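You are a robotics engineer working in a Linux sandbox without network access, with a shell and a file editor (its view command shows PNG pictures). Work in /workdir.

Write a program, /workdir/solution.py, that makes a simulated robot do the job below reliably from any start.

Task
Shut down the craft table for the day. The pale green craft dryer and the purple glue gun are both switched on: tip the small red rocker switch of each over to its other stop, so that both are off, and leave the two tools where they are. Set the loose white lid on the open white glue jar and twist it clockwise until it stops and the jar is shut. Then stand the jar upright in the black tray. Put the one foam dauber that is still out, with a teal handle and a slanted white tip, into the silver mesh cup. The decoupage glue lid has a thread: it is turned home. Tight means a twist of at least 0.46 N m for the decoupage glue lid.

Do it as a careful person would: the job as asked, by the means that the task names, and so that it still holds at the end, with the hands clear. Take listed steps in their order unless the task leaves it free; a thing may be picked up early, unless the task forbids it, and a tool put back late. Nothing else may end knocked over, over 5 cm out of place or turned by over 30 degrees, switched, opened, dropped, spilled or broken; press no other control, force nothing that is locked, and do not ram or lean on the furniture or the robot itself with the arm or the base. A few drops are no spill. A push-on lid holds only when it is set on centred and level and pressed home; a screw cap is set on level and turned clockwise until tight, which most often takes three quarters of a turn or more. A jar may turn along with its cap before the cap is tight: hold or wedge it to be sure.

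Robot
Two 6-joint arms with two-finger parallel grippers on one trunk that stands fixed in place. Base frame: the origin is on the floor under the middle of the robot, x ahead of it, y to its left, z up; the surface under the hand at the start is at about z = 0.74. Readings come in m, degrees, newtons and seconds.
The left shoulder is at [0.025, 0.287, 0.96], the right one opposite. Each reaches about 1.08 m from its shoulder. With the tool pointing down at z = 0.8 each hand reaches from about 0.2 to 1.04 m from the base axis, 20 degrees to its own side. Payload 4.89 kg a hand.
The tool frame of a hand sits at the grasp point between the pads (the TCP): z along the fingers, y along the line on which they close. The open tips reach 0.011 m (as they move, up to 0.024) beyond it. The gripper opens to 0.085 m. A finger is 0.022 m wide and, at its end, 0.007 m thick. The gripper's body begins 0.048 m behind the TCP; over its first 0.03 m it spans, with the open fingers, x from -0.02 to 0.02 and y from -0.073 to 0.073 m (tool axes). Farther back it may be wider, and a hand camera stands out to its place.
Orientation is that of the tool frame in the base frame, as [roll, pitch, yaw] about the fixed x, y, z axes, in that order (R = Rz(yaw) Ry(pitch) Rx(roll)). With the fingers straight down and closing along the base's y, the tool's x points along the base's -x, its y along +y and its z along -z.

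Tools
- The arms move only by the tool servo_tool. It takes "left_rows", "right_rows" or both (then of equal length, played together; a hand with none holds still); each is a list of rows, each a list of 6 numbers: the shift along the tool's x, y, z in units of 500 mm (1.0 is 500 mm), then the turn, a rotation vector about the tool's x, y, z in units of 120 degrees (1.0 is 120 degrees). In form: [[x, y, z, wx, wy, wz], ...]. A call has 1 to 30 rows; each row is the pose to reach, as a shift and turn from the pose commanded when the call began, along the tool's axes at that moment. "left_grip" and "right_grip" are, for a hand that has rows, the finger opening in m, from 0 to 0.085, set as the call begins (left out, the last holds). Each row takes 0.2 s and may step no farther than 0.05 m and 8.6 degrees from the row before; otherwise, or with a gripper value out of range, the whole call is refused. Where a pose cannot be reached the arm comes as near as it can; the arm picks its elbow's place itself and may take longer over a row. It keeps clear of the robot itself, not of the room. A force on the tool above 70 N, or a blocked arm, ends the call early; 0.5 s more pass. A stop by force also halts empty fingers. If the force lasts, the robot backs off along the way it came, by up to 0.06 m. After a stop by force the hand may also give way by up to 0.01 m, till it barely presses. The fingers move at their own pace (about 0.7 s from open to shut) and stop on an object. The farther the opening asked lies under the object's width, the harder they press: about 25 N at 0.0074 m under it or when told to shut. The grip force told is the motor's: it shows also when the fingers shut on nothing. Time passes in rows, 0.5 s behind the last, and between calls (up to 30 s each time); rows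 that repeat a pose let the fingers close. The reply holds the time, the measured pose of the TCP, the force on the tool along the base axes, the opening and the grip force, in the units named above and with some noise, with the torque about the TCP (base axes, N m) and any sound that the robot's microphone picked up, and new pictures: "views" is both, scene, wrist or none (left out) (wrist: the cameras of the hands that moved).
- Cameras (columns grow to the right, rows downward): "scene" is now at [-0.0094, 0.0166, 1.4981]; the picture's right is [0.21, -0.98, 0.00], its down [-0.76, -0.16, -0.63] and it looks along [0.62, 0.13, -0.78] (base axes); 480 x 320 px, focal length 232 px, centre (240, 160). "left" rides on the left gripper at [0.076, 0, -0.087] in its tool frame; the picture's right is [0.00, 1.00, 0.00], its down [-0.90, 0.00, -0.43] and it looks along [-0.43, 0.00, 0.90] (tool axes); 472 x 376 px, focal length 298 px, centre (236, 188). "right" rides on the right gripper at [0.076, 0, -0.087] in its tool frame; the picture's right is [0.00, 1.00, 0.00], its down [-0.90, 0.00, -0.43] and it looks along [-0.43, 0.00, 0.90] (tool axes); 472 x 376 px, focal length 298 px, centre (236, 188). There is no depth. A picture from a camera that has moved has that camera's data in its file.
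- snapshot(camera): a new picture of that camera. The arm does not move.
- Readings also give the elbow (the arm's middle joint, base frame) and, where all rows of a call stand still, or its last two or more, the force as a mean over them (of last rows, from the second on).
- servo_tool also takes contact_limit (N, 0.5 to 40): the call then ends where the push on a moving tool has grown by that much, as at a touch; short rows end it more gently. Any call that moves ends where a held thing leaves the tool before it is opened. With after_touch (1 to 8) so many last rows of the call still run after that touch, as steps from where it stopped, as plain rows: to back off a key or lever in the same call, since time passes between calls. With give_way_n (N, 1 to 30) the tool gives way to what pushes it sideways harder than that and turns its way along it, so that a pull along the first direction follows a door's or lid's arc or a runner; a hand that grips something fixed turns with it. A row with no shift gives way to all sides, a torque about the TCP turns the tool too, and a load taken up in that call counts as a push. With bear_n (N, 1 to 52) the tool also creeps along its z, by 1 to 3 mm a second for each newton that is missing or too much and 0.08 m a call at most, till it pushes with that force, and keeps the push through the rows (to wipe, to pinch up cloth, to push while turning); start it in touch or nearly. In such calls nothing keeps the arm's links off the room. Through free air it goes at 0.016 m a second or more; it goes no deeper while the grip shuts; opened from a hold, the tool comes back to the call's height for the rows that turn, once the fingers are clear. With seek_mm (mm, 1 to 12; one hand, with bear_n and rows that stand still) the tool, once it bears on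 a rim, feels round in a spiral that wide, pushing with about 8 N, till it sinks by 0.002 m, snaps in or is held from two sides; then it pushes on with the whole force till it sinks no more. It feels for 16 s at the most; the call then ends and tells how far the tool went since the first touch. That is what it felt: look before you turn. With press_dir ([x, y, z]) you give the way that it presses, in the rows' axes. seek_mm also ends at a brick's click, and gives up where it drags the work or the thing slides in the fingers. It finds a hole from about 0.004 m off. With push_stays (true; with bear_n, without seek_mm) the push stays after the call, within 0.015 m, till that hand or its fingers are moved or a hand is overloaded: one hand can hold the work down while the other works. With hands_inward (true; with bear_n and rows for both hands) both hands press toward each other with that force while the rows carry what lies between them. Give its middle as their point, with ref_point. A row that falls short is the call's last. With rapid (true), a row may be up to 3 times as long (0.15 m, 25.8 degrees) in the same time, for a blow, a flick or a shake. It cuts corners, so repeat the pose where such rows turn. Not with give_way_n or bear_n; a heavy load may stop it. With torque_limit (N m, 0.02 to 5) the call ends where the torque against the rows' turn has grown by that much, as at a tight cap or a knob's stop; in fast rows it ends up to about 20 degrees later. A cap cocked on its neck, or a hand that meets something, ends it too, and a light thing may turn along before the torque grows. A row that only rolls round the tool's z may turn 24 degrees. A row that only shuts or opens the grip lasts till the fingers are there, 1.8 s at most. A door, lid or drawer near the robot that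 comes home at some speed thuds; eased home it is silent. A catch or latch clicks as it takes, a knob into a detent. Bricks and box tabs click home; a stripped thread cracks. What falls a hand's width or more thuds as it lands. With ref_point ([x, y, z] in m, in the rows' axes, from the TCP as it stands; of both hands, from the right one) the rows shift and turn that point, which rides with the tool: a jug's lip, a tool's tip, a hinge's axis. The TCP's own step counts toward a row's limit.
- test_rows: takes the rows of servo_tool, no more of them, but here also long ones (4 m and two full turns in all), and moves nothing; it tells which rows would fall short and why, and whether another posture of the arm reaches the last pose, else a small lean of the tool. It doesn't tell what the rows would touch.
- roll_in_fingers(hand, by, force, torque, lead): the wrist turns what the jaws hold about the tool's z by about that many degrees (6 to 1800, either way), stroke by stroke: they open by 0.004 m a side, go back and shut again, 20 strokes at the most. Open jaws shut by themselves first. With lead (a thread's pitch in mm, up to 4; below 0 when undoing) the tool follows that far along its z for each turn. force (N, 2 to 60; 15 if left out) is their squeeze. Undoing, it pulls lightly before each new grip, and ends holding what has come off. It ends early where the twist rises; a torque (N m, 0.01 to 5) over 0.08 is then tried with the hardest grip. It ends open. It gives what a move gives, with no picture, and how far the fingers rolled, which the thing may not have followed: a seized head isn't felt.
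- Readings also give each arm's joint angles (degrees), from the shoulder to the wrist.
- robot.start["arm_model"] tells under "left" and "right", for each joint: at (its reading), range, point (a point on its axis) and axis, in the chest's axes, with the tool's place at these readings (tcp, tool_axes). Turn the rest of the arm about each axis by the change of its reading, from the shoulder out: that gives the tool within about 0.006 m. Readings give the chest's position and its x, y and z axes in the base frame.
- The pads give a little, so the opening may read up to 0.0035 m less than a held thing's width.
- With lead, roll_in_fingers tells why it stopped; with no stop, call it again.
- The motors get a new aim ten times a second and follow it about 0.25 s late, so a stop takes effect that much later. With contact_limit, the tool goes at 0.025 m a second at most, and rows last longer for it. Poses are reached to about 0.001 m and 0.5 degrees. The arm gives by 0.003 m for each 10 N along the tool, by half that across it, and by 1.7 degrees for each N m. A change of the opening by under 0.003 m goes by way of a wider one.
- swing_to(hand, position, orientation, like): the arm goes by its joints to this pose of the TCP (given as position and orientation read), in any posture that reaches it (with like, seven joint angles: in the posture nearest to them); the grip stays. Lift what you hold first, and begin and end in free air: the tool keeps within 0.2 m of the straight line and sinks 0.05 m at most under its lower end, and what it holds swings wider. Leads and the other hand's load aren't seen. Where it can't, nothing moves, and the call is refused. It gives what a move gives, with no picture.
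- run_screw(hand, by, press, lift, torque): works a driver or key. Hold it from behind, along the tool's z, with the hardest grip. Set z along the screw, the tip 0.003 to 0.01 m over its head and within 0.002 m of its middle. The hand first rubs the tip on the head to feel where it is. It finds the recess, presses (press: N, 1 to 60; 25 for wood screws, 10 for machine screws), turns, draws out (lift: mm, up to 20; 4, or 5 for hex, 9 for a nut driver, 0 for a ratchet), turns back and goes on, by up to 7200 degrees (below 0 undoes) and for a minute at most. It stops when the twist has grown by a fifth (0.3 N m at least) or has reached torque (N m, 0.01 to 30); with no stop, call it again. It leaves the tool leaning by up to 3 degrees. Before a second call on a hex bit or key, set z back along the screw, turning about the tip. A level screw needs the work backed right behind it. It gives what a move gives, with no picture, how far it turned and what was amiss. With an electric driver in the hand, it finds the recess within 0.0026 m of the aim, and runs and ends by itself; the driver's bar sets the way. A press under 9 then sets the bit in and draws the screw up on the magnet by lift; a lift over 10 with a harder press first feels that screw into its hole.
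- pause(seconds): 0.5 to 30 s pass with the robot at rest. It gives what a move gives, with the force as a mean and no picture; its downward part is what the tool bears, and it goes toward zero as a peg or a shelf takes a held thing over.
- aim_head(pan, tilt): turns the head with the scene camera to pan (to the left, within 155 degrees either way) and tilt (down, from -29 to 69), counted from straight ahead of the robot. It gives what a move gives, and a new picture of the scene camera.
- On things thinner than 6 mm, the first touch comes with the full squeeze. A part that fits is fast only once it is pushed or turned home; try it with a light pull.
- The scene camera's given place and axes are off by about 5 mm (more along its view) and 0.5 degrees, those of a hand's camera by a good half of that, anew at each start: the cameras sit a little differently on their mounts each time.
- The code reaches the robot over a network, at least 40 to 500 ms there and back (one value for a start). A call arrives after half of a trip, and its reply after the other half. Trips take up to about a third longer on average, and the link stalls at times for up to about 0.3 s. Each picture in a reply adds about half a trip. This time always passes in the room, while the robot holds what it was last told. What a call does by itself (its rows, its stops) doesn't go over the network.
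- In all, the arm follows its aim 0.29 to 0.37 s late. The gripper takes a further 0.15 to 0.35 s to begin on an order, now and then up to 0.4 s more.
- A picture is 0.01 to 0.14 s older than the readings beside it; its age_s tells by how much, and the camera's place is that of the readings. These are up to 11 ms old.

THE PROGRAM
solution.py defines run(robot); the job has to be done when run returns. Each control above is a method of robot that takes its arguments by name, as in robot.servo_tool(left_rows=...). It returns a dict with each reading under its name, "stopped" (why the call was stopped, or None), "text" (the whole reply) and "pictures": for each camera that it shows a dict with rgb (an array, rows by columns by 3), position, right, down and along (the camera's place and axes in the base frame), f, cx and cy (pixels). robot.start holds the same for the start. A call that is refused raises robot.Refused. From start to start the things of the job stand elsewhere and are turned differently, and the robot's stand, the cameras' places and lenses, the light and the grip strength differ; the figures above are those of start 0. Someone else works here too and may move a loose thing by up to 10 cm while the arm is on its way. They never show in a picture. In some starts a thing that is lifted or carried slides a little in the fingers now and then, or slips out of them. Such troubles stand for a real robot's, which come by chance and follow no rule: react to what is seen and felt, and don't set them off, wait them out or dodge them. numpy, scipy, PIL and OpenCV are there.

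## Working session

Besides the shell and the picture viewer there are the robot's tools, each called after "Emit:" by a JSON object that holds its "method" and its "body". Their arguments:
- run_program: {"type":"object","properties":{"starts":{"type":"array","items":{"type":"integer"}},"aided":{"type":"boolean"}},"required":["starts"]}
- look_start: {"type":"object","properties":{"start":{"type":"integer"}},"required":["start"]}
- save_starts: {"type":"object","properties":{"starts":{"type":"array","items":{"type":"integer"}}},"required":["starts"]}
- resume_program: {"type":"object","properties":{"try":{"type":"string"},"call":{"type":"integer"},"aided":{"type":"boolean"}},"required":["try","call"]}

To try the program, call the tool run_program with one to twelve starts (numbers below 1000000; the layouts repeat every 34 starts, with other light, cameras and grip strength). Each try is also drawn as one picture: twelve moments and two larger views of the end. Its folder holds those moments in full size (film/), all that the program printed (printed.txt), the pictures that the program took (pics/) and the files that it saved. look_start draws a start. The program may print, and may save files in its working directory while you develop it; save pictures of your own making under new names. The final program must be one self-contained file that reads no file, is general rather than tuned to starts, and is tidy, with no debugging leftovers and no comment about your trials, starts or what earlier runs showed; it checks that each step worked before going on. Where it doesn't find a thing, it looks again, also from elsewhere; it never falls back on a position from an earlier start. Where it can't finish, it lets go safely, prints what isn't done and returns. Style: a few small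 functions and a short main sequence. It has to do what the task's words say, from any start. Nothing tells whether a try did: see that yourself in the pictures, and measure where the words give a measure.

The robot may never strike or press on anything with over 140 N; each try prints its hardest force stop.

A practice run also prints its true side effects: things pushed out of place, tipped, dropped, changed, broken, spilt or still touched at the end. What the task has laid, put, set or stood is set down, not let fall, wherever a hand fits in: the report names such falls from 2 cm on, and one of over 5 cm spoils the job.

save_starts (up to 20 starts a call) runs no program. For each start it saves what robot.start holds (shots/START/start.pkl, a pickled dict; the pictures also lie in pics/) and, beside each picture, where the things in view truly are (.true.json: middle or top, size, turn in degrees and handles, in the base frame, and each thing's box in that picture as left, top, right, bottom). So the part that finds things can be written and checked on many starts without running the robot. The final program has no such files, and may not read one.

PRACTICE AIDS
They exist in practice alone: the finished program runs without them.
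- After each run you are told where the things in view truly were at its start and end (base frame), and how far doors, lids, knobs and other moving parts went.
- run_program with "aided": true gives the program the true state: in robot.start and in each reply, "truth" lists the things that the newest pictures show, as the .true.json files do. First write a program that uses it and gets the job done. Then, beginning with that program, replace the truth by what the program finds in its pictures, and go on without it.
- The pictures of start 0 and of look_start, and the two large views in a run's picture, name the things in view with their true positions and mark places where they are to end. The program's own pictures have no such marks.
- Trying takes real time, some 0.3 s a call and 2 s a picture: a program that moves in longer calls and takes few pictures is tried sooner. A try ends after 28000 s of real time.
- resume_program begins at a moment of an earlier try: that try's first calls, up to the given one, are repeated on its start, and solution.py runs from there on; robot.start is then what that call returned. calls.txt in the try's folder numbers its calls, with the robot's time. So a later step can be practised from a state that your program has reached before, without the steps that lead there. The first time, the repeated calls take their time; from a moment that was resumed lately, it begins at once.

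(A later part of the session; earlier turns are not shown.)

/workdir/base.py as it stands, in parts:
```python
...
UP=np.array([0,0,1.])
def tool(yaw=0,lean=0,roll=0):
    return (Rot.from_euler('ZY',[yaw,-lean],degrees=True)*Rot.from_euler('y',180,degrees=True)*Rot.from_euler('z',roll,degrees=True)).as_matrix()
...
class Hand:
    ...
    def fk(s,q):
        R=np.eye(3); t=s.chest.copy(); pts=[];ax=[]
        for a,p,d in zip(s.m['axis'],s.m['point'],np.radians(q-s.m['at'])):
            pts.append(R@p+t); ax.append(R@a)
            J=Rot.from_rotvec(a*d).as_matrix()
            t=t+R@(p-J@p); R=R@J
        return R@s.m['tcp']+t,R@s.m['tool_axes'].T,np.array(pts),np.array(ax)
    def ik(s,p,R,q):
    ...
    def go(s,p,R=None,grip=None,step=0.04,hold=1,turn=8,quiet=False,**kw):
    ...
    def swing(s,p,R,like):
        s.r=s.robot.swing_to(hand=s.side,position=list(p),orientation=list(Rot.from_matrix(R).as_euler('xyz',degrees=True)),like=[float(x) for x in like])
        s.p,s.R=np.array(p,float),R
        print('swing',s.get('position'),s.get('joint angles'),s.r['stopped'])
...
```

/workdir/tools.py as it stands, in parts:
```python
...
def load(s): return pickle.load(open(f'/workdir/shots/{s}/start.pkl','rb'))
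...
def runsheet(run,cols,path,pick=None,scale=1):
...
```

View /workdir/v/a.png

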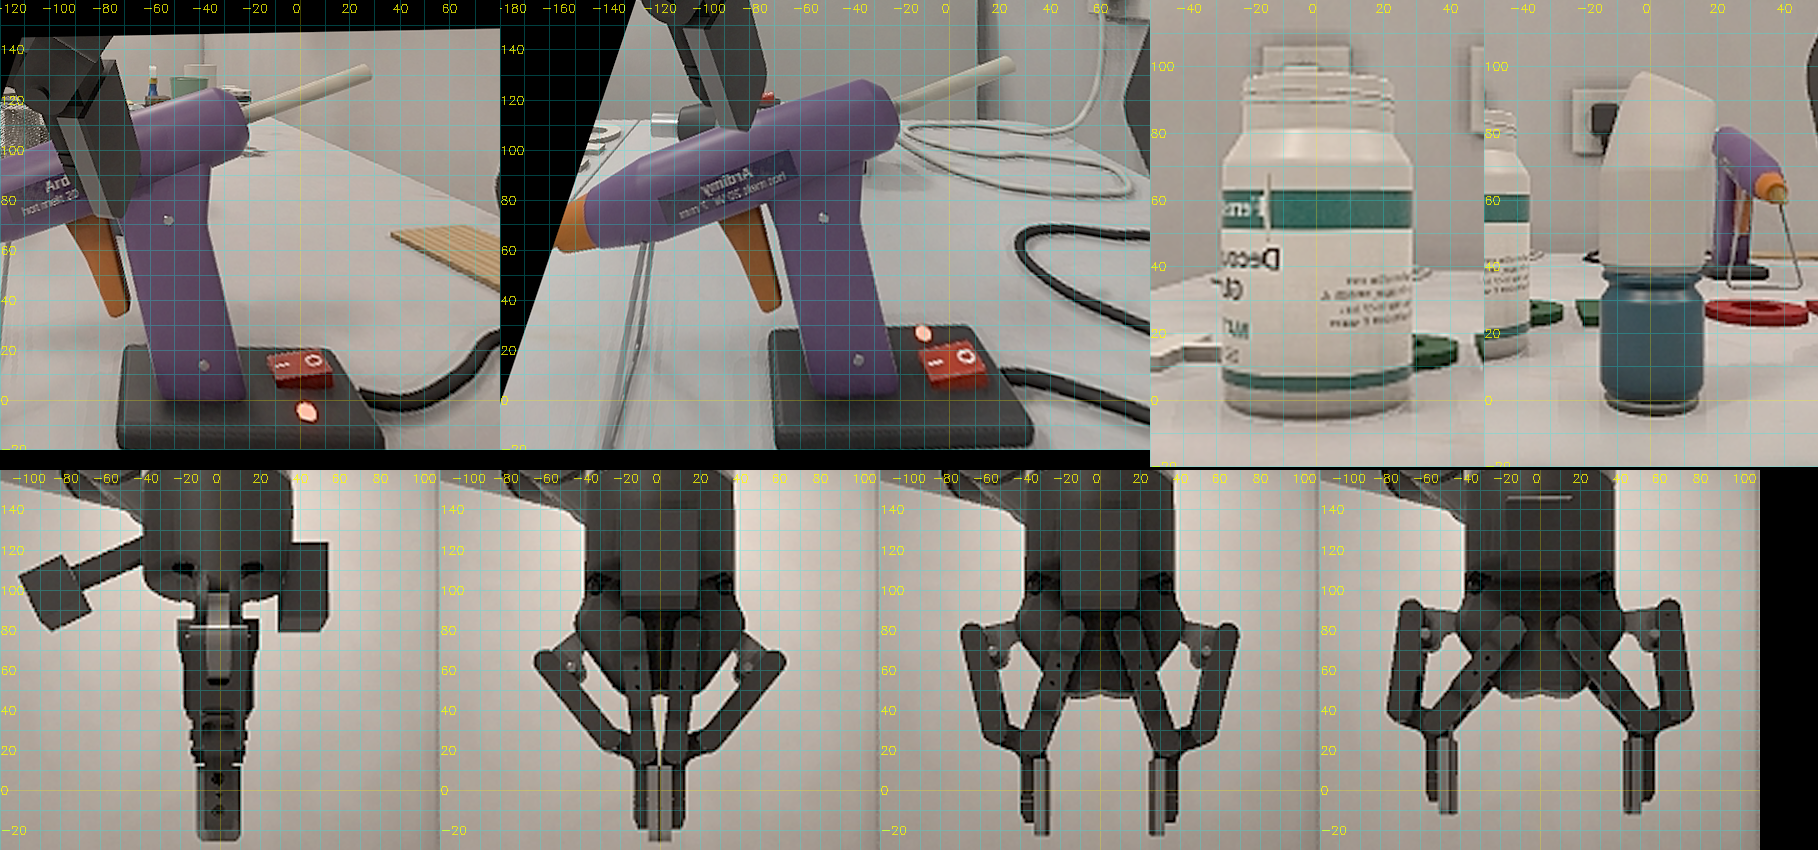

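```bash
cd /workdir; cat > geo.py <<'E'
from tools import *
from base import *
class FR: 
    def __init__(s,n): s.start=load(n)
def box(x,y,z,n=0.004):
    g=[np.linspace(a,b,max(2,int((b-a)/n)+1)) for a,b in (x,y,z)]
    return np.stack(np.meshgrid(*g),-1).reshape(-1,3)
def hand_pts(w):
    tip=np.interp(w,[0,0.05,0.085],[0.024,0.021,0.011]); P=[]
    for s in (1,-1):
        a=[box((-.011,.011),(w/2,w/2+.007),(tip-.006,tip)),box((-.011,.011),(w/2,w/2+.013),(tip-.04,tip-.006))]
        k1=np.array([w/2+0.033,tip-0.047]); k2=np.array([np.interp(w,[0,.05,.085],[.062,.069,.071]),-np.interp(w,[0,.05,.085],[.065,.08,.092])])
        for t in np.linspace(0,1,10):
            y,z=k1+(k2-k1)*t
            a.append(box((-.007,.007),(0,y),(z-.002,z+.002)) if z<-0.048 else box((-.014,.014),(w/2,y),(z-.002,z+.002)))
        P.append(np.vstack(a)*[1,s,1])
    P+=[box((-.02,.02),(-.042,.042),(-.09,-.048)),box((.065,.1),(-.013,.013),(-.117,-.08)),box((-.055,-.03),(-.018,.018),(-.125,-.08))]
    a=np.linspace(0,6.28,30)
    P+=[np.c_[.04*np.cos(a),.04*np.sin(a),np.full(30,-d)] for d in np.arange(.09,.28,.01)]
    return np.vstack(P)
def seg(P,a,b):
    a,b=np.array(a,float),np.array(b,float); t=np.clip((P-a)@(b-a)/((b-a)@(b-a)),0,1)
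    return np.linalg.norm(P-a-t[:,None]*(b-a),axis=1)
E
cat > t1.py <<'E'
from geo import *
H=Hand(FR(0),'right'); P=hand_pts(0)
for sw in ([1.019,-0.005],[1.069,-0.005],[1.019,0.1]):
  print(sw)
  S=np.array([*sw,0.74])
  for yaw in (30,40,50,60,70):
    out=''
    for lean in (25,30,35,40,45,50):
        R=tool(yaw,lean); p=S+[0.009,0,0.015]-R@[0.011,0,0.024]
        q=H.ik(p+0.02*UP,R,[10,60,0,40,130,80,-30])
        W=P@R.T+p-S
        c=min(seg(W,[-.035,0,.107],[-.14,0,.07]).min()-.019,seg(W,[-.02,0,.113],[.028,0,.133]).min()-.004,seg(W,[-.034,0,.01],[-.049,0,.08]).min()-.014)
        if q is None: out+=' | ---- c%3d      '%(c*1000); continue
        pts=H.fk(H.ik(p,R,q))[2]
        out+=' | e%3d c%3d w%.3f'%(q[3],c*1000,pts[4,2]-0.045)
    print(yaw,out)
E
python3 t1.py
```

```text
[1.019, -0.005]
30  | ---- c-17       | ---- c-18       | ---- c-18       | e 19 c-18 w0.858 | e 27 c-17 w0.837 | e 31 c-17 w0.814
40  | ---- c-18       | ---- c-18       | ---- c-18       | e 16 c-18 w0.862 | e 24 c-17 w0.840 | e 29 c-18 w0.817
50  | ---- c-16       | ---- c-17       | ---- c-17       | ---- c-17       | e 17 c-17 w0.845 | e 23 c-12 w0.823
60  | ---- c-18       | ---- c-17       | ---- c-18       | ---- c-12       | ---- c-11       | e  8 c -8 w0.831
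70  | ---- c-18       | ---- c-16       | ---- c-10       | ---- c -5       | ---- c -2       | ---- c  0      
[1.069, -0.005]
30  | ---- c-17       | ---- c-18       | ---- c-18       | ---- c-18       | ---- c-17       | ---- c-17      
40  | ---- c-18       | ---- c-18       | ---- c-18       | ---- c-18       | ---- c-17       | ---- c-18      
50  | ---- c-16       | ---- c-17       | ---- c-17       | ---- c-17       | ---- c-17       | ---- c-12      
60  | ---- c-18       | ---- c-17       | ---- c-18       | ---- c-12       | ---- c-11       | ---- c -8      
70  | ---- c-18       | ---- c-16       | ---- c-10       | ---- c -5       | ---- c -2       | ---- c  0      
[1.019, 0.1]
30  | ---- c-17       | ---- c-18       | ---- c-18       | ---- c-18       | ---- c-17       | ---- c-17      
40  | ---- c-18       | ---- c-18       | ---- c-18       | ---- c-18       | ---- c-17       | ---- c-18      
50  | ---- c-16       | ---- c-17       | ---- c-17       | ---- c-17       | ---- c-17       | ---- c-12      
60  | ---- c-18       | ---- c-17       | ---- c-18       | ---- c-12       | ---- c-11       | ---- c -8      
70  | ---- c-18       | ---- c-16       | ---- c-10       | ---- c -5       | ---- c -2       | ---- c  0      
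```

```bash
cd /workdir; cat > t1.py <<'E'
from geo import *
H=Hand(FR(0),'right')
S=np.array([1.019,-0.005,0.74]); res=[]
g=Rot.from_euler('z',-2,degrees=True).as_matrix()
for w in (0,0.04,0.085):
  P=hand_pts(w); tip=np.interp(w,[0,0.05,0.085],[0.024,0.021,0.011])
  C=np.array([[x,y,tip] for x in(-.011,.011) for y in (w/2+.007,-w/2-.007)])
  for yaw in range(20,100,5):
    for lean in range(25,60,5):
      for roll in range(-180,180,15):
        R=tool(yaw,lean,roll); z=(C@R.T)[:,2]; wt=np.exp(-(z-z.min())/0.001); c0=wt@C/wt.sum()
        if w>0 and abs(c0[1])<w/2: continue
        p=S+[0.008,0,0.015]-R@c0
        W=(P@R.T+p-S)@g
        c=min(seg(W,[-.035,0,.107],[-.14,0,.07]).min()-.019,seg(W,[-.02,0,.113],[.028,0,.133]).min()-.004,seg(W,[-.034,0,.01],[-.049,0,.08]).min()-.014)
        far=np.linalg.norm(W[:,:2],axis=1)>0.035
        t=W[far,2].min()
        if c<0.004 or t<0.008: continue
        q=H.ik(p,R,[10,60,0,40,130,80,np.clip(roll-yaw,-170,170)])
        if q is None: continue
        pts=H.fk(q)[2]
        res.append((round(c*1000),w,yaw,lean,roll,'elb',round(q[3]),'tab',round(t*1000),'w1',round(pts[4,2]-0.045,3),np.round(pts[4,:2],2).tolist()))
res.sort(reverse=True)
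for r in res[:45]: print(r)
E
time python3 t1.py
```

```text
(7, 0, 65, 55, 120, 'elb', 4, 'tab', 21, 'w1', np.float64(0.813), [0.87, -0.33])
(7, 0, 65, 55, -60, 'elb', 4, 'tab', 21, 'w1', np.float64(0.813), [0.87, -0.33])
(6, 0, 60, 55, 120, 'elb', 17, 'tab', 21, 'w1', np.float64(0.807), [0.86, -0.32])
(6, 0, 60, 55, -60, 'elb', 17, 'tab', 21, 'w1', np.float64(0.807), [0.86, -0.32])
(5, 0, 65, 55, 105, 'elb', 10, 'tab', 20, 'w1', np.float64(0.811), [0.86, -0.33])
(5, 0, 65, 55, -75, 'elb', 10, 'tab', 20, 'w1', np.float64(0.811), [0.86, -0.33])
(4, 0, 60, 55, -90, 'elb', 14, 'tab', 20, 'w1', np.float64(0.804), [0.86, -0.32])
(4, 0, 60, 50, 120, 'elb', 13, 'tab', 26, 'w1', np.float64(0.831), [0.86, -0.31])
(4, 0, 60, 50, -60, 'elb', 13, 'tab', 26, 'w1', np.float64(0.831), [0.86, -0.31])
real	0m27.392s
user	0m27.315s
sys	0m0.096s
```

```bash
cd /workdir; cat > t1.py <<'E'
from geo import *
import sys
P=hand_pts(0)
C=np.array([[x,y,0.024] for x in(-.011,.011) for y in (.007,-.007)])
g=Rot.from_euler('z',-2,degrees=True).as_matrix()
def clear(W):
    du=np.maximum(W[:,0]+0.021+(W[:,2]-0.01)*0.2,0); dv=np.maximum(abs(W[:,1])-0.012,0); dz=np.maximum(W[:,2]-0.09,0)
    return seg(W,[-.037,0,.106],[-.14,0,.07]).min()-.019,seg(W,[-.02,0,.113],[.028,0,.133]).min()-.004,np.sqrt(du**2+dv**2+dz**2).min()
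for side,sg,sw in (('right',1,[1.019,-0.005]),('right',1,[1.019,0.045]),('right',1,[0.969,0.145]),('left',-1,[1.019,0.045]),('left',-1,[0.969,0.145])):
  H=Hand(FR(0),side); S=np.array([*sw,0.74]); res=[]
  for yaw in range(35,100,5):
    for lean in range(30,63,4):
      for roll in list(range(-90,1,10))+list(range(90,181,10)):
        R=tool(sg*yaw,lean,sg*roll); z=(C@R.T)[:,2]; wt=np.exp(-(z-z.min())/0.0003); c0=wt@C/wt.sum()
        p=S+[0.008,-0.002*sg,0.015]-R@c0
        W=(P[::2]@R.T+p-S)@g
        c=clear(W)
        far=np.linalg.norm(W[:,:2],axis=1)>0.035
        t=W[far,2].min()
        if min(c)<0.000 or t<0.008: continue
        q=H.ik(p,R,[10,60,0,40,130,80,np.clip(roll-yaw,-170,170)])
        if q is None: continue
        pts=H.fk(q)[2]
        res.append((round(min(c)*1000),np.round(np.array(c)*1000).tolist(),yaw,lean,roll,'elb',round(q[3]),'tab',round(t*1000),'w1',float(round(pts[4,2]-0.045,3)),np.round(pts[4,:2],2).tolist(),round(R[2,0],2),round(R[0,0],2)))
  res.sort(reverse=True); print(side,sw)
  if side=='left': res=[r for r in res if r[10]>0.86]
  for r in res[:14]: print(r)
E
time python3 t1.py
```

```text
right [1.019, -0.005]
(12, [14.0, 28.0, 12.0], 60, 62, -90, 'elb', 12, 'tab', 9, 'w1', 0.768, [0.86, -0.34], np.float64(-0.0), np.float64(0.87))
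(12, [12.0, 28.0, 12.0], 60, 62, 90, 'elb', 12, 'tab', 9, 'w1', 0.768, [0.86, -0.34], np.float64(-0.0), np.float64(-0.87))
(10, [10.0, 26.0, 10.0], 55, 62, -90, 'elb', 20, 'tab', 9, 'w1', 0.763, [0.84, -0.33], np.float64(-0.0), np.float64(0.82))
(10, [10.0, 22.0, 12.0], 60, 58, 90, 'elb', 14, 'tab', 17, 'w1', 0.789, [0.86, -0.33], np.float64(-0.0), np.float64(-0.87))
(9, [9.0, 22.0, 12.0], 60, 58, -90, 'elb', 14, 'tab', 17, 'w1', 0.789, [0.86, -0.33], np.float64(-0.0), np.float64(0.87))
(8, [26.0, 48.0, 8.0], 60, 62, 150, 'elb', 10, 'tab', 24, 'w1', 0.773, [0.86, -0.34], np.float64(0.76), np.float64(-0.23))
(8, [23.0, 46.0, 8.0], 60, 62, 140, 'elb', 12, 'tab', 21, 'w1', 0.773, [0.86, -0.34], np.float64(0.68), np.float64(-0.38))
(8, [22.0, 40.0, 8.0], 60, 58, -40, 'elb', 14, 'tab', 11, 'w1', 0.794, [0.86, -0.33], np.float64(-0.65), np.float64(0.35))
(8, [20.0, 41.0, 8.0], 60, 58, 140, 'elb', 14, 'tab', 25, 'w1', 0.794, [0.86, -0.33], np.float64(0.65), np.float64(-0.35))
(7, [22.0, 33.0, 7.0], 60, 58, -50, 'elb', 16, 'tab', 20, 'w1', 0.793, [0.86, -0.33], np.float64(-0.55), np.float64(0.49))
(7, [18.0, 36.0, 7.0], 60, 54, -40, 'elb', 13, 'tab', 20, 'w1', 0.813, [0.86, -0.32], np.float64(-0.62), np.float64(0.33))
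(7, [17.0, 36.0, 7.0], 60, 54, 140, 'elb', 13, 'tab', 28, 'w1', 0.814, [0.86, -0.32], np.float64(0.62), np.float64(-0.33))
(7, [17.0, 28.0, 7.0], 60, 54, -50, 'elb', 15, 'tab', 26, 'w1', 0.813, [0.86, -0.32], np.float64(-0.52), np.float64(0.47))
(7, [17.0, 25.0, 7.0], 65, 54, 120, 'elb', 5, 'tab', 24, 'w1', 0.818, [0.87, -0.33], np.float64(0.4), np.float64(-0.66))
right [1.019, 0.045]
(7, [7.0, 24.0, 8.0], 50, 62, -90, 'elb', 10, 'tab', 9, 'w1', 0.759, [0.84, -0.27], np.float64(-0.0), np.float64(0.77))
(4, [4.0, 22.0, 6.0], 45, 62, -90, 'elb', 17, 'tab', 9, 'w1', 0.757, [0.84, -0.26], np.float64(-0.0), np.float64(0.71))
(3, [3.0, 18.0, 8.0], 50, 58, -90, 'elb', 11, 'tab', 17, 'w1', 0.779, [0.85, -0.26], np.float64(-0.0), np.float64(0.77))
(2, [8.0, 35.0, 2.0], 50, 62, 130, 'elb', 11, 'tab', 19, 'w1', 0.764, [0.84, -0.27], np.float64(0.57), np.float64(-0.39))
(2, [7.0, 31.0, 2.0], 50, 58, -50, 'elb', 11, 'tab', 20, 'w1', 0.784, [0.85, -0.26], np.float64(-0.55), np.float64(0.37))
(2, [6.0, 31.0, 2.0], 50, 58, 130, 'elb', 11, 'tab', 22, 'w1', 0.784, [0.85, -0.26], np.float64(0.55), np.float64(-0.37))
(2, [2.0, 22.0, 2.0], 55, 58, 110, 'elb', 5, 'tab', 19, 'w1', 0.785, [0.85, -0.27], np.float64(0.29), np.float64(-0.67))
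(2, [2.0, 20.0, 2.0], 50, 54, 120, 'elb', 11, 'tab', 24, 'w1', 0.802, [0.85, -0.25], np.float64(0.4), np.float64(-0.47))
(1, [13.0, 42.0, 1.0], 50, 62, 140, 'elb', 8, 'tab', 21, 'w1', 0.764, [0.85, -0.27], np.float64(0.68), np.float64(-0.26))
(1, [11.0, 35.0, 1.0], 50, 62, -50, 'elb', 11, 'tab', 11, 'w1', 0.764, [0.84, -0.27], np.float64(-0.57), np.float64(0.39))
(1, [11.0, 28.0, 1.0], 50, 62, -60, 'elb', 12, 'tab', 15, 'w1', 0.763, [0.84, -0.26], np.float64(-0.44), np.float64(0.51))
(1, [9.0, 20.0, 1.0], 55, 58, -70, 'elb', 5, 'tab', 19, 'w1', 0.785, [0.85, -0.27], np.float64(-0.29), np.float64(0.67))
(1, [6.0, 27.0, 1.0], 50, 54, 130, 'elb', 9, 'tab', 26, 'w1', 0.803, [0.85, -0.25], np.float64(0.52), np.float64(-0.34))
(1, [5.0, 26.0, 1.0], 50, 54, -50, 'elb', 9, 'tab', 26, 'w1', 0.803, [0.85, -0.25], np.float64(-0.52), np.float64(0.34))
right [0.969, 0.145]
(10, [10.0, 26.0, 10.0], 55, 62, -90, 'elb', 3, 'tab', 9, 'w1', 0.758, [0.83, -0.18], np.float64(-0.0), np.float64(0.82))
(7, [7.0, 24.0, 8.0], 50, 62, -90, 'elb', 14, 'tab', 9, 'w1', 0.757, [0.82, -0.17], np.float64(-0.0), np.float64(0.77))
(6, [6.0, 20.0, 10.0], 55, 58, -90, 'elb', 6, 'tab', 17, 'w1', 0.779, [0.83, -0.18], np.float64(-0.0), np.float64(0.82))
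(5, [18.0, 37.0, 5.0], 55, 62, -50, 'elb', 5, 'tab', 11, 'w1', 0.763, [0.83, -0.18], np.float64(-0.57), np.float64(0.45))
(4, [16.0, 40.0, 4.0], 55, 58, -40, 'elb', 2, 'tab', 11, 'w1', 0.784, [0.83, -0.17], np.float64(-0.65), np.float64(0.29))
(4, [15.0, 40.0, 4.0], 55, 58, 140, 'elb', 2, 'tab', 25, 'w1', 0.784, [0.83, -0.17], np.float64(0.65), np.float64(-0.29))
(4, [15.0, 32.0, 4.0], 55, 58, -50, 'elb', 6, 'tab', 20, 'w1', 0.783, [0.83, -0.17], np.float64(-0.55), np.float64(0.43))
(4, [12.0, 33.0, 4.0], 55, 58, 130, 'elb', 6, 'tab', 22, 'w1', 0.783, [0.83, -0.17], np.float64(0.55), np.float64(-0.43))
(4, [4.0, 22.0, 6.0], 45, 62, -90, 'elb', 18, 'tab', 9, 'w1', 0.755, [0.81, -0.16], np.float64(-0.0), np.float64(0.71))
(3, [15.0, 25.0, 3.0], 55, 58, -60, 'elb', 9, 'tab', 21, 'w1', 0.782, [0.82, -0.17], np.float64(-0.42), np.float64(0.56))
(3, [13.0, 37.0, 3.0], 55, 62, 130, 'elb', 5, 'tab', 19, 'w1', 0.763, [0.83, -0.18], np.float64(0.57), np.float64(-0.45))
(3, [7.0, 22.0, 3.0], 55, 54, 120, 'elb', 6, 'tab', 24, 'w1', 0.802, [0.83, -0.17], np.float64(0.4), np.float64(-0.54))
(3, [3.0, 18.0, 8.0], 50, 58, -90, 'elb', 14, 'tab', 17, 'w1', 0.776, [0.82, -0.17], np.float64(-0.0), np.float64(0.77))
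(3, [3.0, 15.0, 11.0], 55, 54, -90, 'elb', 3, 'tab', 23, 'w1', 0.798, [0.83, -0.17], np.float64(-0.0), np.float64(0.82))
left [1.019, 0.045]
(5, [5.0, 5.0, 5.0], 65, 42, 110, 'elb', 8, 'tab', 34, 'w1', 0.873, [0.87, 0.33], np.float64(0.23), np.float64(-0.74))
(5, [5.0, 5.0, 5.0], 65, 42, -70, 'elb', 8, 'tab', 34, 'w1', 0.873, [0.87, 0.33], np.float64(-0.23), np.float64(0.74))
(2, [2.0, 7.0, 5.0], 70, 46, 100, 'elb', 3, 'tab', 30, 'w1', 0.862, [0.87, 0.35], np.float64(0.12), np.float64(-0.88))
(2, [2.0, 7.0, 5.0], 70, 46, -80, 'elb', 3, 'tab', 30, 'w1', 0.862, [0.87, 0.35], np.float64(-0.12), np.float64(0.88))
(2, [2.0, 4.0, 2.0], 60, 42, -70, 'elb', 18, 'tab', 34, 'w1', 0.868, [0.86, 0.33], np.float64(-0.23), np.float64(0.69))
(2, [2.0, 3.0, 2.0], 60, 42, 110, 'elb', 18, 'tab', 34, 'w1', 0.868, [0.86, 0.33], np.float64(0.23), np.float64(-0.69))
(1, [5.0, 9.0, 1.0], 60, 42, 120, 'elb', 16, 'tab', 35, 'w1', 0.868, [0.86, 0.33], np.float64(0.33), np.float64(-0.56))
(1, [4.0, 9.0, 1.0], 60, 42, -60, 'elb', 16, 'tab', 35, 'w1', 0.869, [0.86, 0.33], np.float64(-0.33), np.float64(0.56))
(0, [10.0, 23.0, 0.0], 60, 42, 140, 'elb', 11, 'tab', 39, 'w1', 0.869, [0.87, 0.33], np.float64(0.51), np.float64(-0.27))
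(0, [8.0, 15.0, 0.0], 60, 42, 130, 'elb', 14, 'tab', 37, 'w1', 0.869, [0.86, 0.33], np.float64(0.43), np.float64(-0.42))
(0, [6.0, 23.0, 0.0], 60, 42, -30, 'elb', 9, 'tab', 41, 'w1', 0.87, [0.87, 0.33], np.float64(-0.58), np.float64(0.11))
(0, [6.0, 23.0, 0.0], 60, 42, -40, 'elb', 11, 'tab', 39, 'w1', 0.87, [0.87, 0.33], np.float64(-0.51), np.float64(0.27))
(0, [6.0, 22.0, 0.0], 55, 42, 140, 'elb', 19, 'tab', 39, 'w1', 0.865, [0.86, 0.32], np.float64(0.51), np.float64(-0.2))
(0, [6.0, 15.0, 0.0], 55, 42, 130, 'elb', 20, 'tab', 37, 'w1', 0.865, [0.86, 0.32], np.float64(0.43), np.float64(-0.35))
left [0.969, 0.145]
(24, [44.0, 53.0, 24.0], 90, 62, 170, 'elb', 5, 'tab', 26, 'w1', 0.864, [0.87, 0.49], np.float64(0.87), np.float64(-0.17))
(21, [48.0, 56.0, 21.0], 90, 62, 160, 'elb', 10, 'tab', 26, 'w1', 0.864, [0.87, 0.49], np.float64(0.83), np.float64(-0.34))
(21, [42.0, 49.0, 21.0], 90, 58, 160, 'elb', 11, 'tab', 31, 'w1', 0.875, [0.87, 0.48], np.float64(0.8), np.float64(-0.34))
(21, [39.0, 46.0, 21.0], 90, 58, 170, 'elb', 7, 'tab', 34, 'w1', 0.875, [0.87, 0.48], np.float64(0.84), np.float64(-0.17))
(21, [38.0, 45.0, 21.0], 90, 54, -20, 'elb', 11, 'tab', 9, 'w1', 0.887, [0.87, 0.47], np.float64(-0.76), np.float64(0.34))
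(21, [37.0, 43.0, 21.0], 90, 54, 160, 'elb', 12, 'tab', 34, 'w1', 0.887, [0.87, 0.47], np.float64(0.76), np.float64(-0.34))
(20, [39.0, 49.0, 20.0], 85, 58, 160, 'elb', 27, 'tab', 31, 'w1', 0.862, [0.85, 0.48], np.float64(0.8), np.float64(-0.3))
(19, [34.0, 40.0, 19.0], 90, 54, 170, 'elb', 8, 'tab', 36, 'w1', 0.886, [0.87, 0.47], np.float64(0.8), np.float64(-0.17))
(19, [25.0, 33.0, 19.0], 90, 58, 90, 'elb', 15, 'tab', 17, 'w1', 0.871, [0.87, 0.49], np.float64(-0.0), np.float64(-1.0))
(19, [21.0, 27.0, 19.0], 90, 54, 90, 'elb', 15, 'tab', 23, 'w1', 0.883, [0.87, 0.48], np.float64(0.0), np.float64(-1.0))
(18, [42.0, 47.0, 18.0], 90, 58, 150, 'elb', 14, 'tab', 28, 'w1', 0.876, [0.87, 0.48], np.float64(0.73), np.float64(-0.5))
(18, [38.0, 48.0, 18.0], 85, 58, 150, 'elb', 29, 'tab', 28, 'w1', 0.862, [0.85, 0.48], np.float64(0.73), np.float64(-0.46))
(18, [36.0, 47.0, 18.0], 85, 58, 170, 'elb', 26, 'tab', 34, 'w1', 0.861, [0.85, 0.48], np.float64(0.84), np.float64(-0.13))
(18, [36.0, 43.0, 18.0], 85, 54, -30, 'elb', 28, 'tab', 14, 'w1', 0.875, [0.85, 0.47], np.float64(-0.7), np.float64(0.45))
real	1m30.814s
user	1m30.650s
sys	0m0.126s
```

```bash
cd /workdir; cat > t1.py <<'E'
from geo import *
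for side,jar,azs in (('right',[0.677,-0.19],range(150,290,15)),('left',[0.677,-0.19],range(60,220,15)),('right',[0.48,0.0],range(150,300,15)),('left',[0.48,0.0],range(60,220,15)),('right',[0.48,-0.2],range(150,300,15))):
  H=Hand(FR(0),side); print(side,jar)
  for az in azs:
    R=tool(az+180,77,180); p=np.array([*jar,0.782])-0.005*R[:,2]
    for back in (0,0.08):
        q=H.ik(p-back*R[:,2],R,[0,10,0,130,40,-90,0])
        if q is None: print(az,None,end=' '); continue
        pts=H.fk(q)[2]
        print(az,np.round(q).astype(int),np.round(pts[4],2),end=' ')
    print()
E
python3 t1.py
```

```text
right [0.677, -0.19]
150 [  26   49    0   94   30 -144   19] [ 0.56 -0.17  0.93] 150 [  34   46    0   96   25 -151   25] [ 0.51 -0.11  0.94] 
165 [  21   43    0  106   43 -125    9] [ 0.52 -0.24  0.93] 165 [  28   38    0  114   44 -131   12] [ 0.45 -0.21  0.95] 
180 [  14   40    0  114   51 -103    3] [ 0.49 -0.31  0.93] 180 [  17   33    0  125   55 -106    4] [ 0.42 -0.3   0.95] 
195 [  5  38   0 118  53 -80  -2] [ 0.48 -0.38  0.93] 195 [  2  31   0 131  59 -78  -3] [ 0.4  -0.4   0.95] 
210 [ -3  39   0 117  50 -58  -8] [ 0.49 -0.44  0.93] 210 [-11  32   0 129  54 -50 -11] [ 0.41 -0.48  0.95] 
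225 [-10  42   0 110  40 -37 -18] [ 0.52 -0.49  0.93] 225 [-19  37   0 119  38 -29 -25] [ 0.45 -0.55  0.94] 
240 [-13  49   0  97  17 -21 -37] [ 0.59 -0.54  0.92] 240 [-23  49   0  99  -3 -15 -60] [ 0.55 -0.62  0.9 ] 
255 [-14  65   0  75 -37 -13 -87] [ 0.68 -0.57  0.84] 255 [ -23   66    0   79  -64  -15 -121] [ 0.63 -0.65  0.81] 
270 None 270 None 
285 None 285 None 
left [0.677, -0.19]
60 None 60 None 
75 None 75 None 
90 [ 20  73   0  42  -9 -24 -31] [0.77 0.15 0.92] 90 [ 14  68   0  51 -15 -19 -42] [0.77 0.24 0.93] 
105 [ 23  62   0  64  15 -40 -16] [0.7  0.15 0.93] 105 [ 17  54   0  77  18 -34 -20] [0.67 0.23 0.95] 
120 [ 27  57   0  74  26 -58  -8] [0.64 0.12 0.93] 120 [ 22  48   0  90  32 -54 -10] [0.59 0.19 0.95] 
135 [ 32  55   0  78  30 -78  -3] [0.59 0.08 0.93] 135 [ 30  46   0  94  37 -76  -3] [0.54 0.13 0.95] 
150 [ 38  56   0  75  29 -98   2] [0.56 0.02 0.93] 150 [ 39  47   0  91  36 -99   2] [0.5  0.05 0.95] 
165 [  43   60    0   67   23 -118    7] [ 0.55 -0.05  0.93] 165 [  47   52    0   81   28 -121    8] [ 0.48 -0.04  0.95] 
180 [  48   68    0   51   10 -136   14] [ 0.55 -0.13  0.93] 180 [  53   61    0   62   12 -141   16] [ 0.48 -0.14  0.95] 
195 [  50   86    0   13  -20 -152   26] [ 0.57 -0.21  0.93] 195 [  56   82    0   20  -23 -157   33] [ 0.51 -0.25  0.94] 
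210 None 210 None 
right [0.48, 0.0]
150 [  55   64    0   71  -25 -166   70] [0.43 0.13 0.87] 150 [  63   70    0   65  -59 -167  103] [0.36 0.19 0.83] 
165 [  54   49    0   95   21 -155   30] [0.38 0.03 0.92] 165 [  62   50    0   91    5 -162   45] [0.32 0.09 0.92] 
180 [  50   42    0  110   42 -138   15] [ 0.36 -0.06  0.93] 180 [  58   39    0  113   38 -146   20] [ 0.29 -0.03  0.95] 
195 [  43   37    0  120   53 -117    7] [ 0.35 -0.14  0.93] 195 [  49   32    0  128   55 -123    9] [ 0.29 -0.14  0.95] 
210 [ 33  35   0 127  59 -93   1] [ 0.36 -0.21  0.93] 210 [ 34  28   0 139  64 -94   1] [ 0.29 -0.25  0.95] 
225 [ 23  34   0 129  60 -68  -5] [ 0.38 -0.28  0.93] 225 [ 16  27   0 142  65 -62  -7] [ 0.31 -0.34  0.95] 
240 [ 14  36   0 126  53 -45 -13] [ 0.42 -0.32  0.93] 240 [  2  30   0 136  53 -34 -20] [ 0.37 -0.4   0.95] 
255 [  8  40   0 116  36 -26 -28] [ 0.49 -0.35  0.92] 255 [ -4  39   0 120  20 -17 -48] [ 0.47 -0.44  0.92] 
270 [  6  52   0  99  -5 -14 -65] [ 0.58 -0.36  0.88] 270 [  -4   58    0  100  -41  -14 -109] [ 0.56 -0.45  0.82] 
285 [   6   67    0   84  -63  -16 -124] [ 0.64 -0.35  0.78] 285 None 
left [0.48, 0.0]
60 None 60 None 
75 [   6   67    0   84  -63  -16 -124] [0.64 0.35 0.78] 75 None 
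90 [  6  52   0  99  -5 -14 -65] [0.58 0.36 0.88] 90 [  -5   58    0  100  -41  -14 -109] [0.56 0.45 0.82] 
105 [  8  40   0 116  36 -26 -28] [0.49 0.35 0.92] 105 [ -4  39   0 120  20 -17 -49] [0.47 0.44 0.92] 
120 [ 14  36   0 126  53 -45 -13] [0.42 0.32 0.93] 120 [  2  30   0 136  53 -34 -20] [0.37 0.4  0.95] 
135 [ 23  34   0 129  60 -68  -5] [0.38 0.28 0.93] 135 [ 16  27   0 142  65 -62  -7] [0.31 0.34 0.95] 
150 [ 33  35   0 127  59 -93   1] [0.36 0.21 0.93] 150 [ 34  28   0 139  64 -94   1] [0.29 0.25 0.95] 
165 [  43   37    0  120   53 -117    7] [0.35 0.14 0.93] 165 [  49   32    0  128   55 -123    9] [0.29 0.14 0.95] 
180 [  50   42    0  110   42 -138   15] [0.36 0.06 0.93] 180 [  58   39    0  113   38 -146   20] [0.29 0.03 0.95] 
195 [  54   49    0   95   21 -155   30] [ 0.38 -0.03  0.92] 195 [  62   50    0   91    5 -162   45] [ 0.32 -0.09  0.92] 
210 [  55   64    0   71  -25 -166   70] [ 0.43 -0.13  0.87] 210 [  63   70    0   65  -59 -167  103] [ 0.36 -0.19  0.83] 
right [0.48, -0.2]
150 [  39   41    0  116   34 -155   30] [ 0.39 -0.15  0.92] 150 [  50   43    0  111   11 -164   52] [ 0.35 -0.06  0.92] 
165 [  33   34    0  130   56 -137   14] [ 0.34 -0.23  0.93] 165 [  45   32    0  132   48 -148   21] [ 0.29 -0.18  0.95] 
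180 [  23   31    0  141   68 -112    5] [ 0.31 -0.31  0.93] 180 [  32   26    0  148   69 -121    8] [ 0.25 -0.29  0.95] 
195 [  7  30   0 148  75 -82  -2] [ 0.29 -0.39  0.93] 195 [  2  26   0 161  84 -77  -3] [ 0.2  -0.41  0.95] 
210 [-10  31   0 149  73 -51 -11] [ 0.28 -0.45  0.93] 210 [-36  31   0 162  73 -27 -27] [ 0.17 -0.49  0.94] 
225 [-20  33   0 142  56 -28 -26] [ 0.31 -0.51  0.92] 225 [-45  49   0 143  11 -13 -90] [ 0.24 -0.59  0.86] 
240 [-24  44   0 126  14 -14 -66] [ 0.39 -0.56  0.88] 240 [ -42   60    0  130  -33  -18 -134] [ 0.29 -0.62  0.79] 
255 [ -24   60    0  113  -41  -16 -125] [ 0.44 -0.58  0.78] 255 [ -37   62    0  118  -59  -26 -151] [ 0.36 -0.64  0.77] 
270 None 270 None 
285 None 285 None 
```

```bash
cd /workdir; cat > exp.py <<'E'
def heard(r): return [l for l in r['text'].split('\n') if 'heard' in l]
def run(robot):
    L,Rr=Hand(robot,'left'),Hand(robot,'right')
    C=np.array([[x,y,0.024] for x in(-.011,.011) for y in (.007,-.007)])
    R=tool(60,52,-55); c0=C[np.argmin((C@R.T)[:,2])]
    p=np.array([1.019+0.008,-0.007,0.7585])-R@c0
    Rr.go(p-0.12*R[:,2]+0.08*UP,R,grip=0,views='wrist')
    Rr.go(p-0.08*R[:,2]+0.01*UP,R,views='wrist')
    Rr.go(p-0.03*R[:,2]+0.006*UP,R,step=0.02,views='wrist')
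    Rr.go(p+0.006*UP,R,step=0.01,contact_limit=4,views='wrist')
    r=Rr.go(p-0.008*UP,R,step=0.002,contact_limit=4,views='wrist'); print(r['text'])
    Rr.go(p+0.006*UP,R,step=0.01)
    Rr.go(p-0.08*R[:,2]+0.01*UP,R,views='wrist')
    Rr.go(p-0.12*R[:,2]+0.15*UP,R)
    Rr.go([0.6,-0.3,1.1],tool(0,0),grip=0.085)
    J=np.array([0.677,-0.19,0.782]); R=tool(225+180,78,180); p=J-0.005*R[:,2]
    a=p-0.08*R[:,2]
    q=Rr.ik(a+0.25*UP,R,[0,10,0,130,40,-90,0]); print(q)
    Rr.swing(a+0.25*UP,R,q)
    Rr.go(a,R,views='wrist')
    Rr.go(p,R,step=0.02,views='wrist')
    Rr.go(p,R,grip=0,hold=4,views='both')
    D=np.array([0.66,-0.02,0.7645]); R=tool(-45,0)
    L.go(D+0.15*UP,R,grip=0.075,views='wrist')
    L.go(D+0.04*UP,R,views='wrist')
    L.go(D,R,step=0.02)
    L.go(D,R,grip=0,hold=5,views='wrist')
    L.go(D+0.11*UP,R,views='wrist')
    N=np.array([0.677,-0.19,0.836+0.0245])
    L.go(N+0.012*UP,R,views='wrist')
    robot.snapshot(camera='right')
    r=L.go(N-0.015*UP,R,step=0.003,contact_limit=4,views='wrist'); print(r['text'])
    robot.snapshot(camera='right')
E
cat base.py exp.py > solution.py
```

```text
(no output)
```

Emit:
{"method": "run_program", "body": {"starts": [0], "aided": true}}

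```text
start 0: the program ran to its end; ended at 48 s after 22 calls; force stops 0; side effects: glue jar is still touched; glue jar/cap is still touched; picture: runs/005_start0/film.png
truly, at the start (base frame, m): craft dryer switch middle [0.946, -0.226, 0.801], turned to 10.0 degrees (shut -10.0, open 10.0); glue gun switch middle [1.019, -0.005, 0.753], turned to 10.0 degrees (shut -10.0, open 10.0); decoupage glue jar middle [0.677, -0.19, 0.788], turned -31.0 degrees; black drip tray top [0.344, -0.127, 0.743], turned -135.0 degrees; chisel foam dauber middle [0.599, -0.122, 0.76], turned -133.0 degrees; mesh pen cup middle [0.868, 0.239, 0.792], turned -90.0 degrees; chisel foam dauber head middle [0.602, -0.12, 0.803]; masking tape roll middle [0.47, 0.15, 0.746], turned -90.0 degrees; house-shaped wooden box middle [0.693, 0.211, 0.758], turned -130.0 degrees; red house plaque middle [0.689, 0.207, 0.749], turned -130.0 degrees; black drip tray middle [0.343, -0.126, 0.748], turned -135.0 degrees; black candle holder middle [0.788, 0.22, 0.799], turned -90.0 degrees; decoupage glue lid middle [0.66, -0.02, 0.747], turned -90.0 degrees; white h letter middle [0.76, -0.241, 0.743], turned -87.0 degrees; green o letter middle [0.76, -0.173, 0.743], turned -84.0 degrees; round foam dauber head middle [0.852, 0.228, 0.804]
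truly, at the end (base frame, m): decoupage glue jar middle [0.677, -0.19, 0.788], turned -32.0 degrees; black drip tray top [0.344, -0.127, 0.743], turned -135.0 degrees; chisel foam dauber middle [0.599, -0.122, 0.76], turned -133.0 degrees; mesh pen cup middle [0.868, 0.239, 0.792], turned -90.0 degrees; decoupage glue lid middle [0.677, -0.19, 0.837], turned -91.0 degrees; green o letter middle [0.76, -0.173, 0.743], turned -84.0 degrees; chisel foam dauber head middle [0.602, -0.12, 0.803]; white h letter middle [0.76, -0.241, 0.743], turned -87.0 degrees; green h letter middle [0.764, -0.113, 0.743], turned -92.0 degrees; white o letter middle [0.764, -0.301, 0.743], turned -94.0 degrees; red o letter middle [0.764, -0.045, 0.743], turned -95.0 degrees; red h letter middle [0.76, 0.015, 0.743], turned -86.0 degrees; craft dryer middle [0.949, -0.225, 0.77], turned -177.0 degrees; black drip tray middle [0.343, -0.126, 0.748], turned -135.0 degrees; hot glue gun middle [0.944, -0.005, 0.803], turned 178.0 degrees; red house plaque middle [0.689, 0.207, 0.749], turned -130.0 degrees
truly, parts that move: craft dryer switch turns from -10 (shut) to 10 (open) degrees: 10 at the start, 10 to 10 on the way, 10 at the end; glue gun switch turns from -10 (shut) to 10 (open) degrees: 10 at the start, -10 to 10 on the way, -10 at the end; glue stick in the gun slides from 0 (shut) to 48 (open) mm: 0 at the start, 0 to 0 on the way, 0 at the end; glue gun trigger turns from 0 (shut) to 16 (open) degrees: -0 at the start, -0 to -0 on the way, -0 at the end
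       109.71952152   2.70371948
 -28.01285996 -23.54173373]
swing [ 0.6182 -0.2486  1.0494] [-19.5   9.2   0.  109.8   2.9 -28.1 -23.4] None
right [ 0.618 -0.249  0.8  ] err [-1.6  0.6  2.3] [ 0.1 -0.1  0. ] F [ 0.1 -0.4 -0.2] T [ 0.03 -0.01  0.01] w 0.0851 0.0  
right [ 0.674 -0.193  0.783] err [ 0.1 -0.3  0.3] [ 0.1 -0.1 -0.1] F [0.2 0.3 0. ] T [-0.01  0.01  0.01] w 0.0851 0.0  
right [ 0.674 -0.193  0.783] err [ 0.2 -0.3  0.4] [-0.  -0.  -0.1] F [ 0.2 -0.2  1.5] T [-0.02 -0.03  0.02] w 0.0545 24.8  
left [ 0.66  -0.02   0.914] err [-0.4 -1.4 -0.2] [0.  0.1 0. ] F [-0.1  0.   0.1] T [ 0.    0.03 -0.01] w 0.0752 0.1  
left [ 0.66  -0.02   0.804] err [ 0.2 -1.2 -0.8] [-0.   0.1  0.1] F [-0.8  0.2  0.5] T [-0.03 -0.03  0.01] w 0.0752 0.1  
left [ 0.66  -0.02   0.764] err [ 0.4 -1.4 -0.3] [-0.1  0.1  0.1] F [-0.5  0.2  0. ] T [-0.02  0.   -0.02] w 0.0752 0.1  
left [ 0.66  -0.02   0.764] err [ 0.4 -1.5 -0.1] [-0.1  0.1  0.1] F [ 0.   0.7 -0.5] T [-0.01 -0.01  0.  ] w 0.0504 24.4  
left [ 0.66  -0.02   0.874] err [-0.9  0.2  0.2] [-0.1  0.1  0.1] F [-0.7  0.1  1.1] T [-0.02  0.01  0.  ] w 0.0504 25.2  
left [ 0.677 -0.19   0.872] err [-2.1 -1.1  0.4] [-0.1  0.1 -0. ] F [ 1.7 -0.1  0.9] T [-0.03  0.   -0.02] w 0.0504 25.0  
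left [ 0.677 -0.19   0.845] err [ 0.4 -0.6  6.5] [-0.1  0.1 -0. ] F [ 0.2 -0.1 -1.4] T [ 0.02  0.   -0.04] w 0.0504 24.6 stopped in row 9 (left hand): the force on the tool changed by as much as was asked; the commanded pose now lies on the row's line, as far along as the tool got 
time: 47.2
left_position: [0.6774, -0.1906, 0.852]
left_orientation: [-179.9, 0.0, 135.0]
left_force: [0.2, -0.1, -1.4]
left_ft_torque: [0.02, 0.0, -0.04]
left_gripper_width: 0.0504
left_finger_force: 24.6
left_joint angles: [35.8, 61.2, 0.0, 39.1, 100.3, 89.9, -9.2]
left_elbow: [0.3593, 0.1967, 1.1651]
right_position: [0.6732, -0.1935, 0.7836]
right_orientation: [179.6, -78.0, 45.4]
right_force: [0.5, -0.1, 0.5]
right_ft_torque: [-0.05, 0.06, 0.01]
right_gripper_width: 0.0545
right_finger_force: 25.2
right_joint angles: [-9.8, 42.0, 0.0, 110.7, 42.5, -36.9, -16.5]
right_elbow: [0.3388, -0.4615, 1.2757]
left joints allow a turn about the tool's z of: [160.0, -180.0]
chest position: [0.0001, -0.0001, 0.96]
chest axes: [[1.0, 0.0, -0.0001], [0.0, 1.0, 0.0], [0.0001, 0.0, 1.0]]
head pan, tilt: [12.2, 51.0]
stopped in row 9 (left hand): the force on the tool changed by as much as was asked; the commanded pose now lies on the row's line, as far along as the tool got
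```

```bash
cd /workdir; grep -E '^(right|left) \[|heard|stopped' runs/005_start0/printed.txt | head -10 | cut -c1-220; python3 -c "
from tools import *
runsheet('005',5,'v/a.png',None,0.8)"; cat runs/005_start0/calls.txt | tail -4
```

```text
right [ 0.97  -0.096  0.937] err [-0.5 -0.   0.2] [-0.1 -0.1  0.1] F [-0.6  0.9  0.4] T [ 0.02 -0.01 -0.02] w 0.0001 20.0  
right [ 0.985 -0.069  0.842] err [ 0.6 -0.8  0.6] [-0.1 -0.2  0.1] F [0.2 0.6 0.6] T [-0.02  0.04 -0.04] w 0.0001 20.8  
right [ 1.005 -0.035  0.807] err [-0.1 -1.2 -1.6] [ 0.  -0.1  0.1] F [ 0.7  0.4 -0.5] T [ 0.    0.   -0.02] w 0.0001 20.0  
right [ 1.017 -0.014  0.789] err [-0.4 -1.4 -0.7] [-0.1 -0.2  0.1] F [ 0.7  0.3 -0.2] T [-0.02  0.   -0.02] w 0.0001 20.5  
right [ 1.017 -0.014  0.775] err [ 0.5 -0.   2.2] [-0.  -0.3  0. ] F [ 0.3 -0.2  4. ] T [ 0.02 -0.01  0.03] w 0.0001 20.2  
heard: click
right [ 1.017 -0.014  0.789] err [-0.1 -0.3 -0.3] [-0.1 -0.2  0.1] F [-0.7  0.1  0.7] T [ 0.   -0.01  0.03] w 0.0001 20.0  
right [ 0.985 -0.069  0.842] err [0.8 0.7 2. ] [-0.1 -0.2  0.1] F [ 0.2  0.6 -1.2] T [ 0.01 -0.02  0.  ] w 0.0001 20.0  
right [ 0.97  -0.096  1.007] err [-0.2 -1.7 -0.2] [-0.1 -0.2  0.1] F [ 0.3 -0.2  0. ] T [-0.01  0.03  0.02] w 0.0001 20.3  
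right [ 0.6 -0.3  1.1] err [-2.6  0.6 -0.3] [ 0.  -0.2  0.2] F [ 1.  -0.3  0.7] T [ 0.   -0.03  0.02] w 0.0851 0.1  
18
19 44.3 s servo_tool
20 44.6 s snapshot
21 47.2 s servo_tool
22 47.4 s snapshot
```

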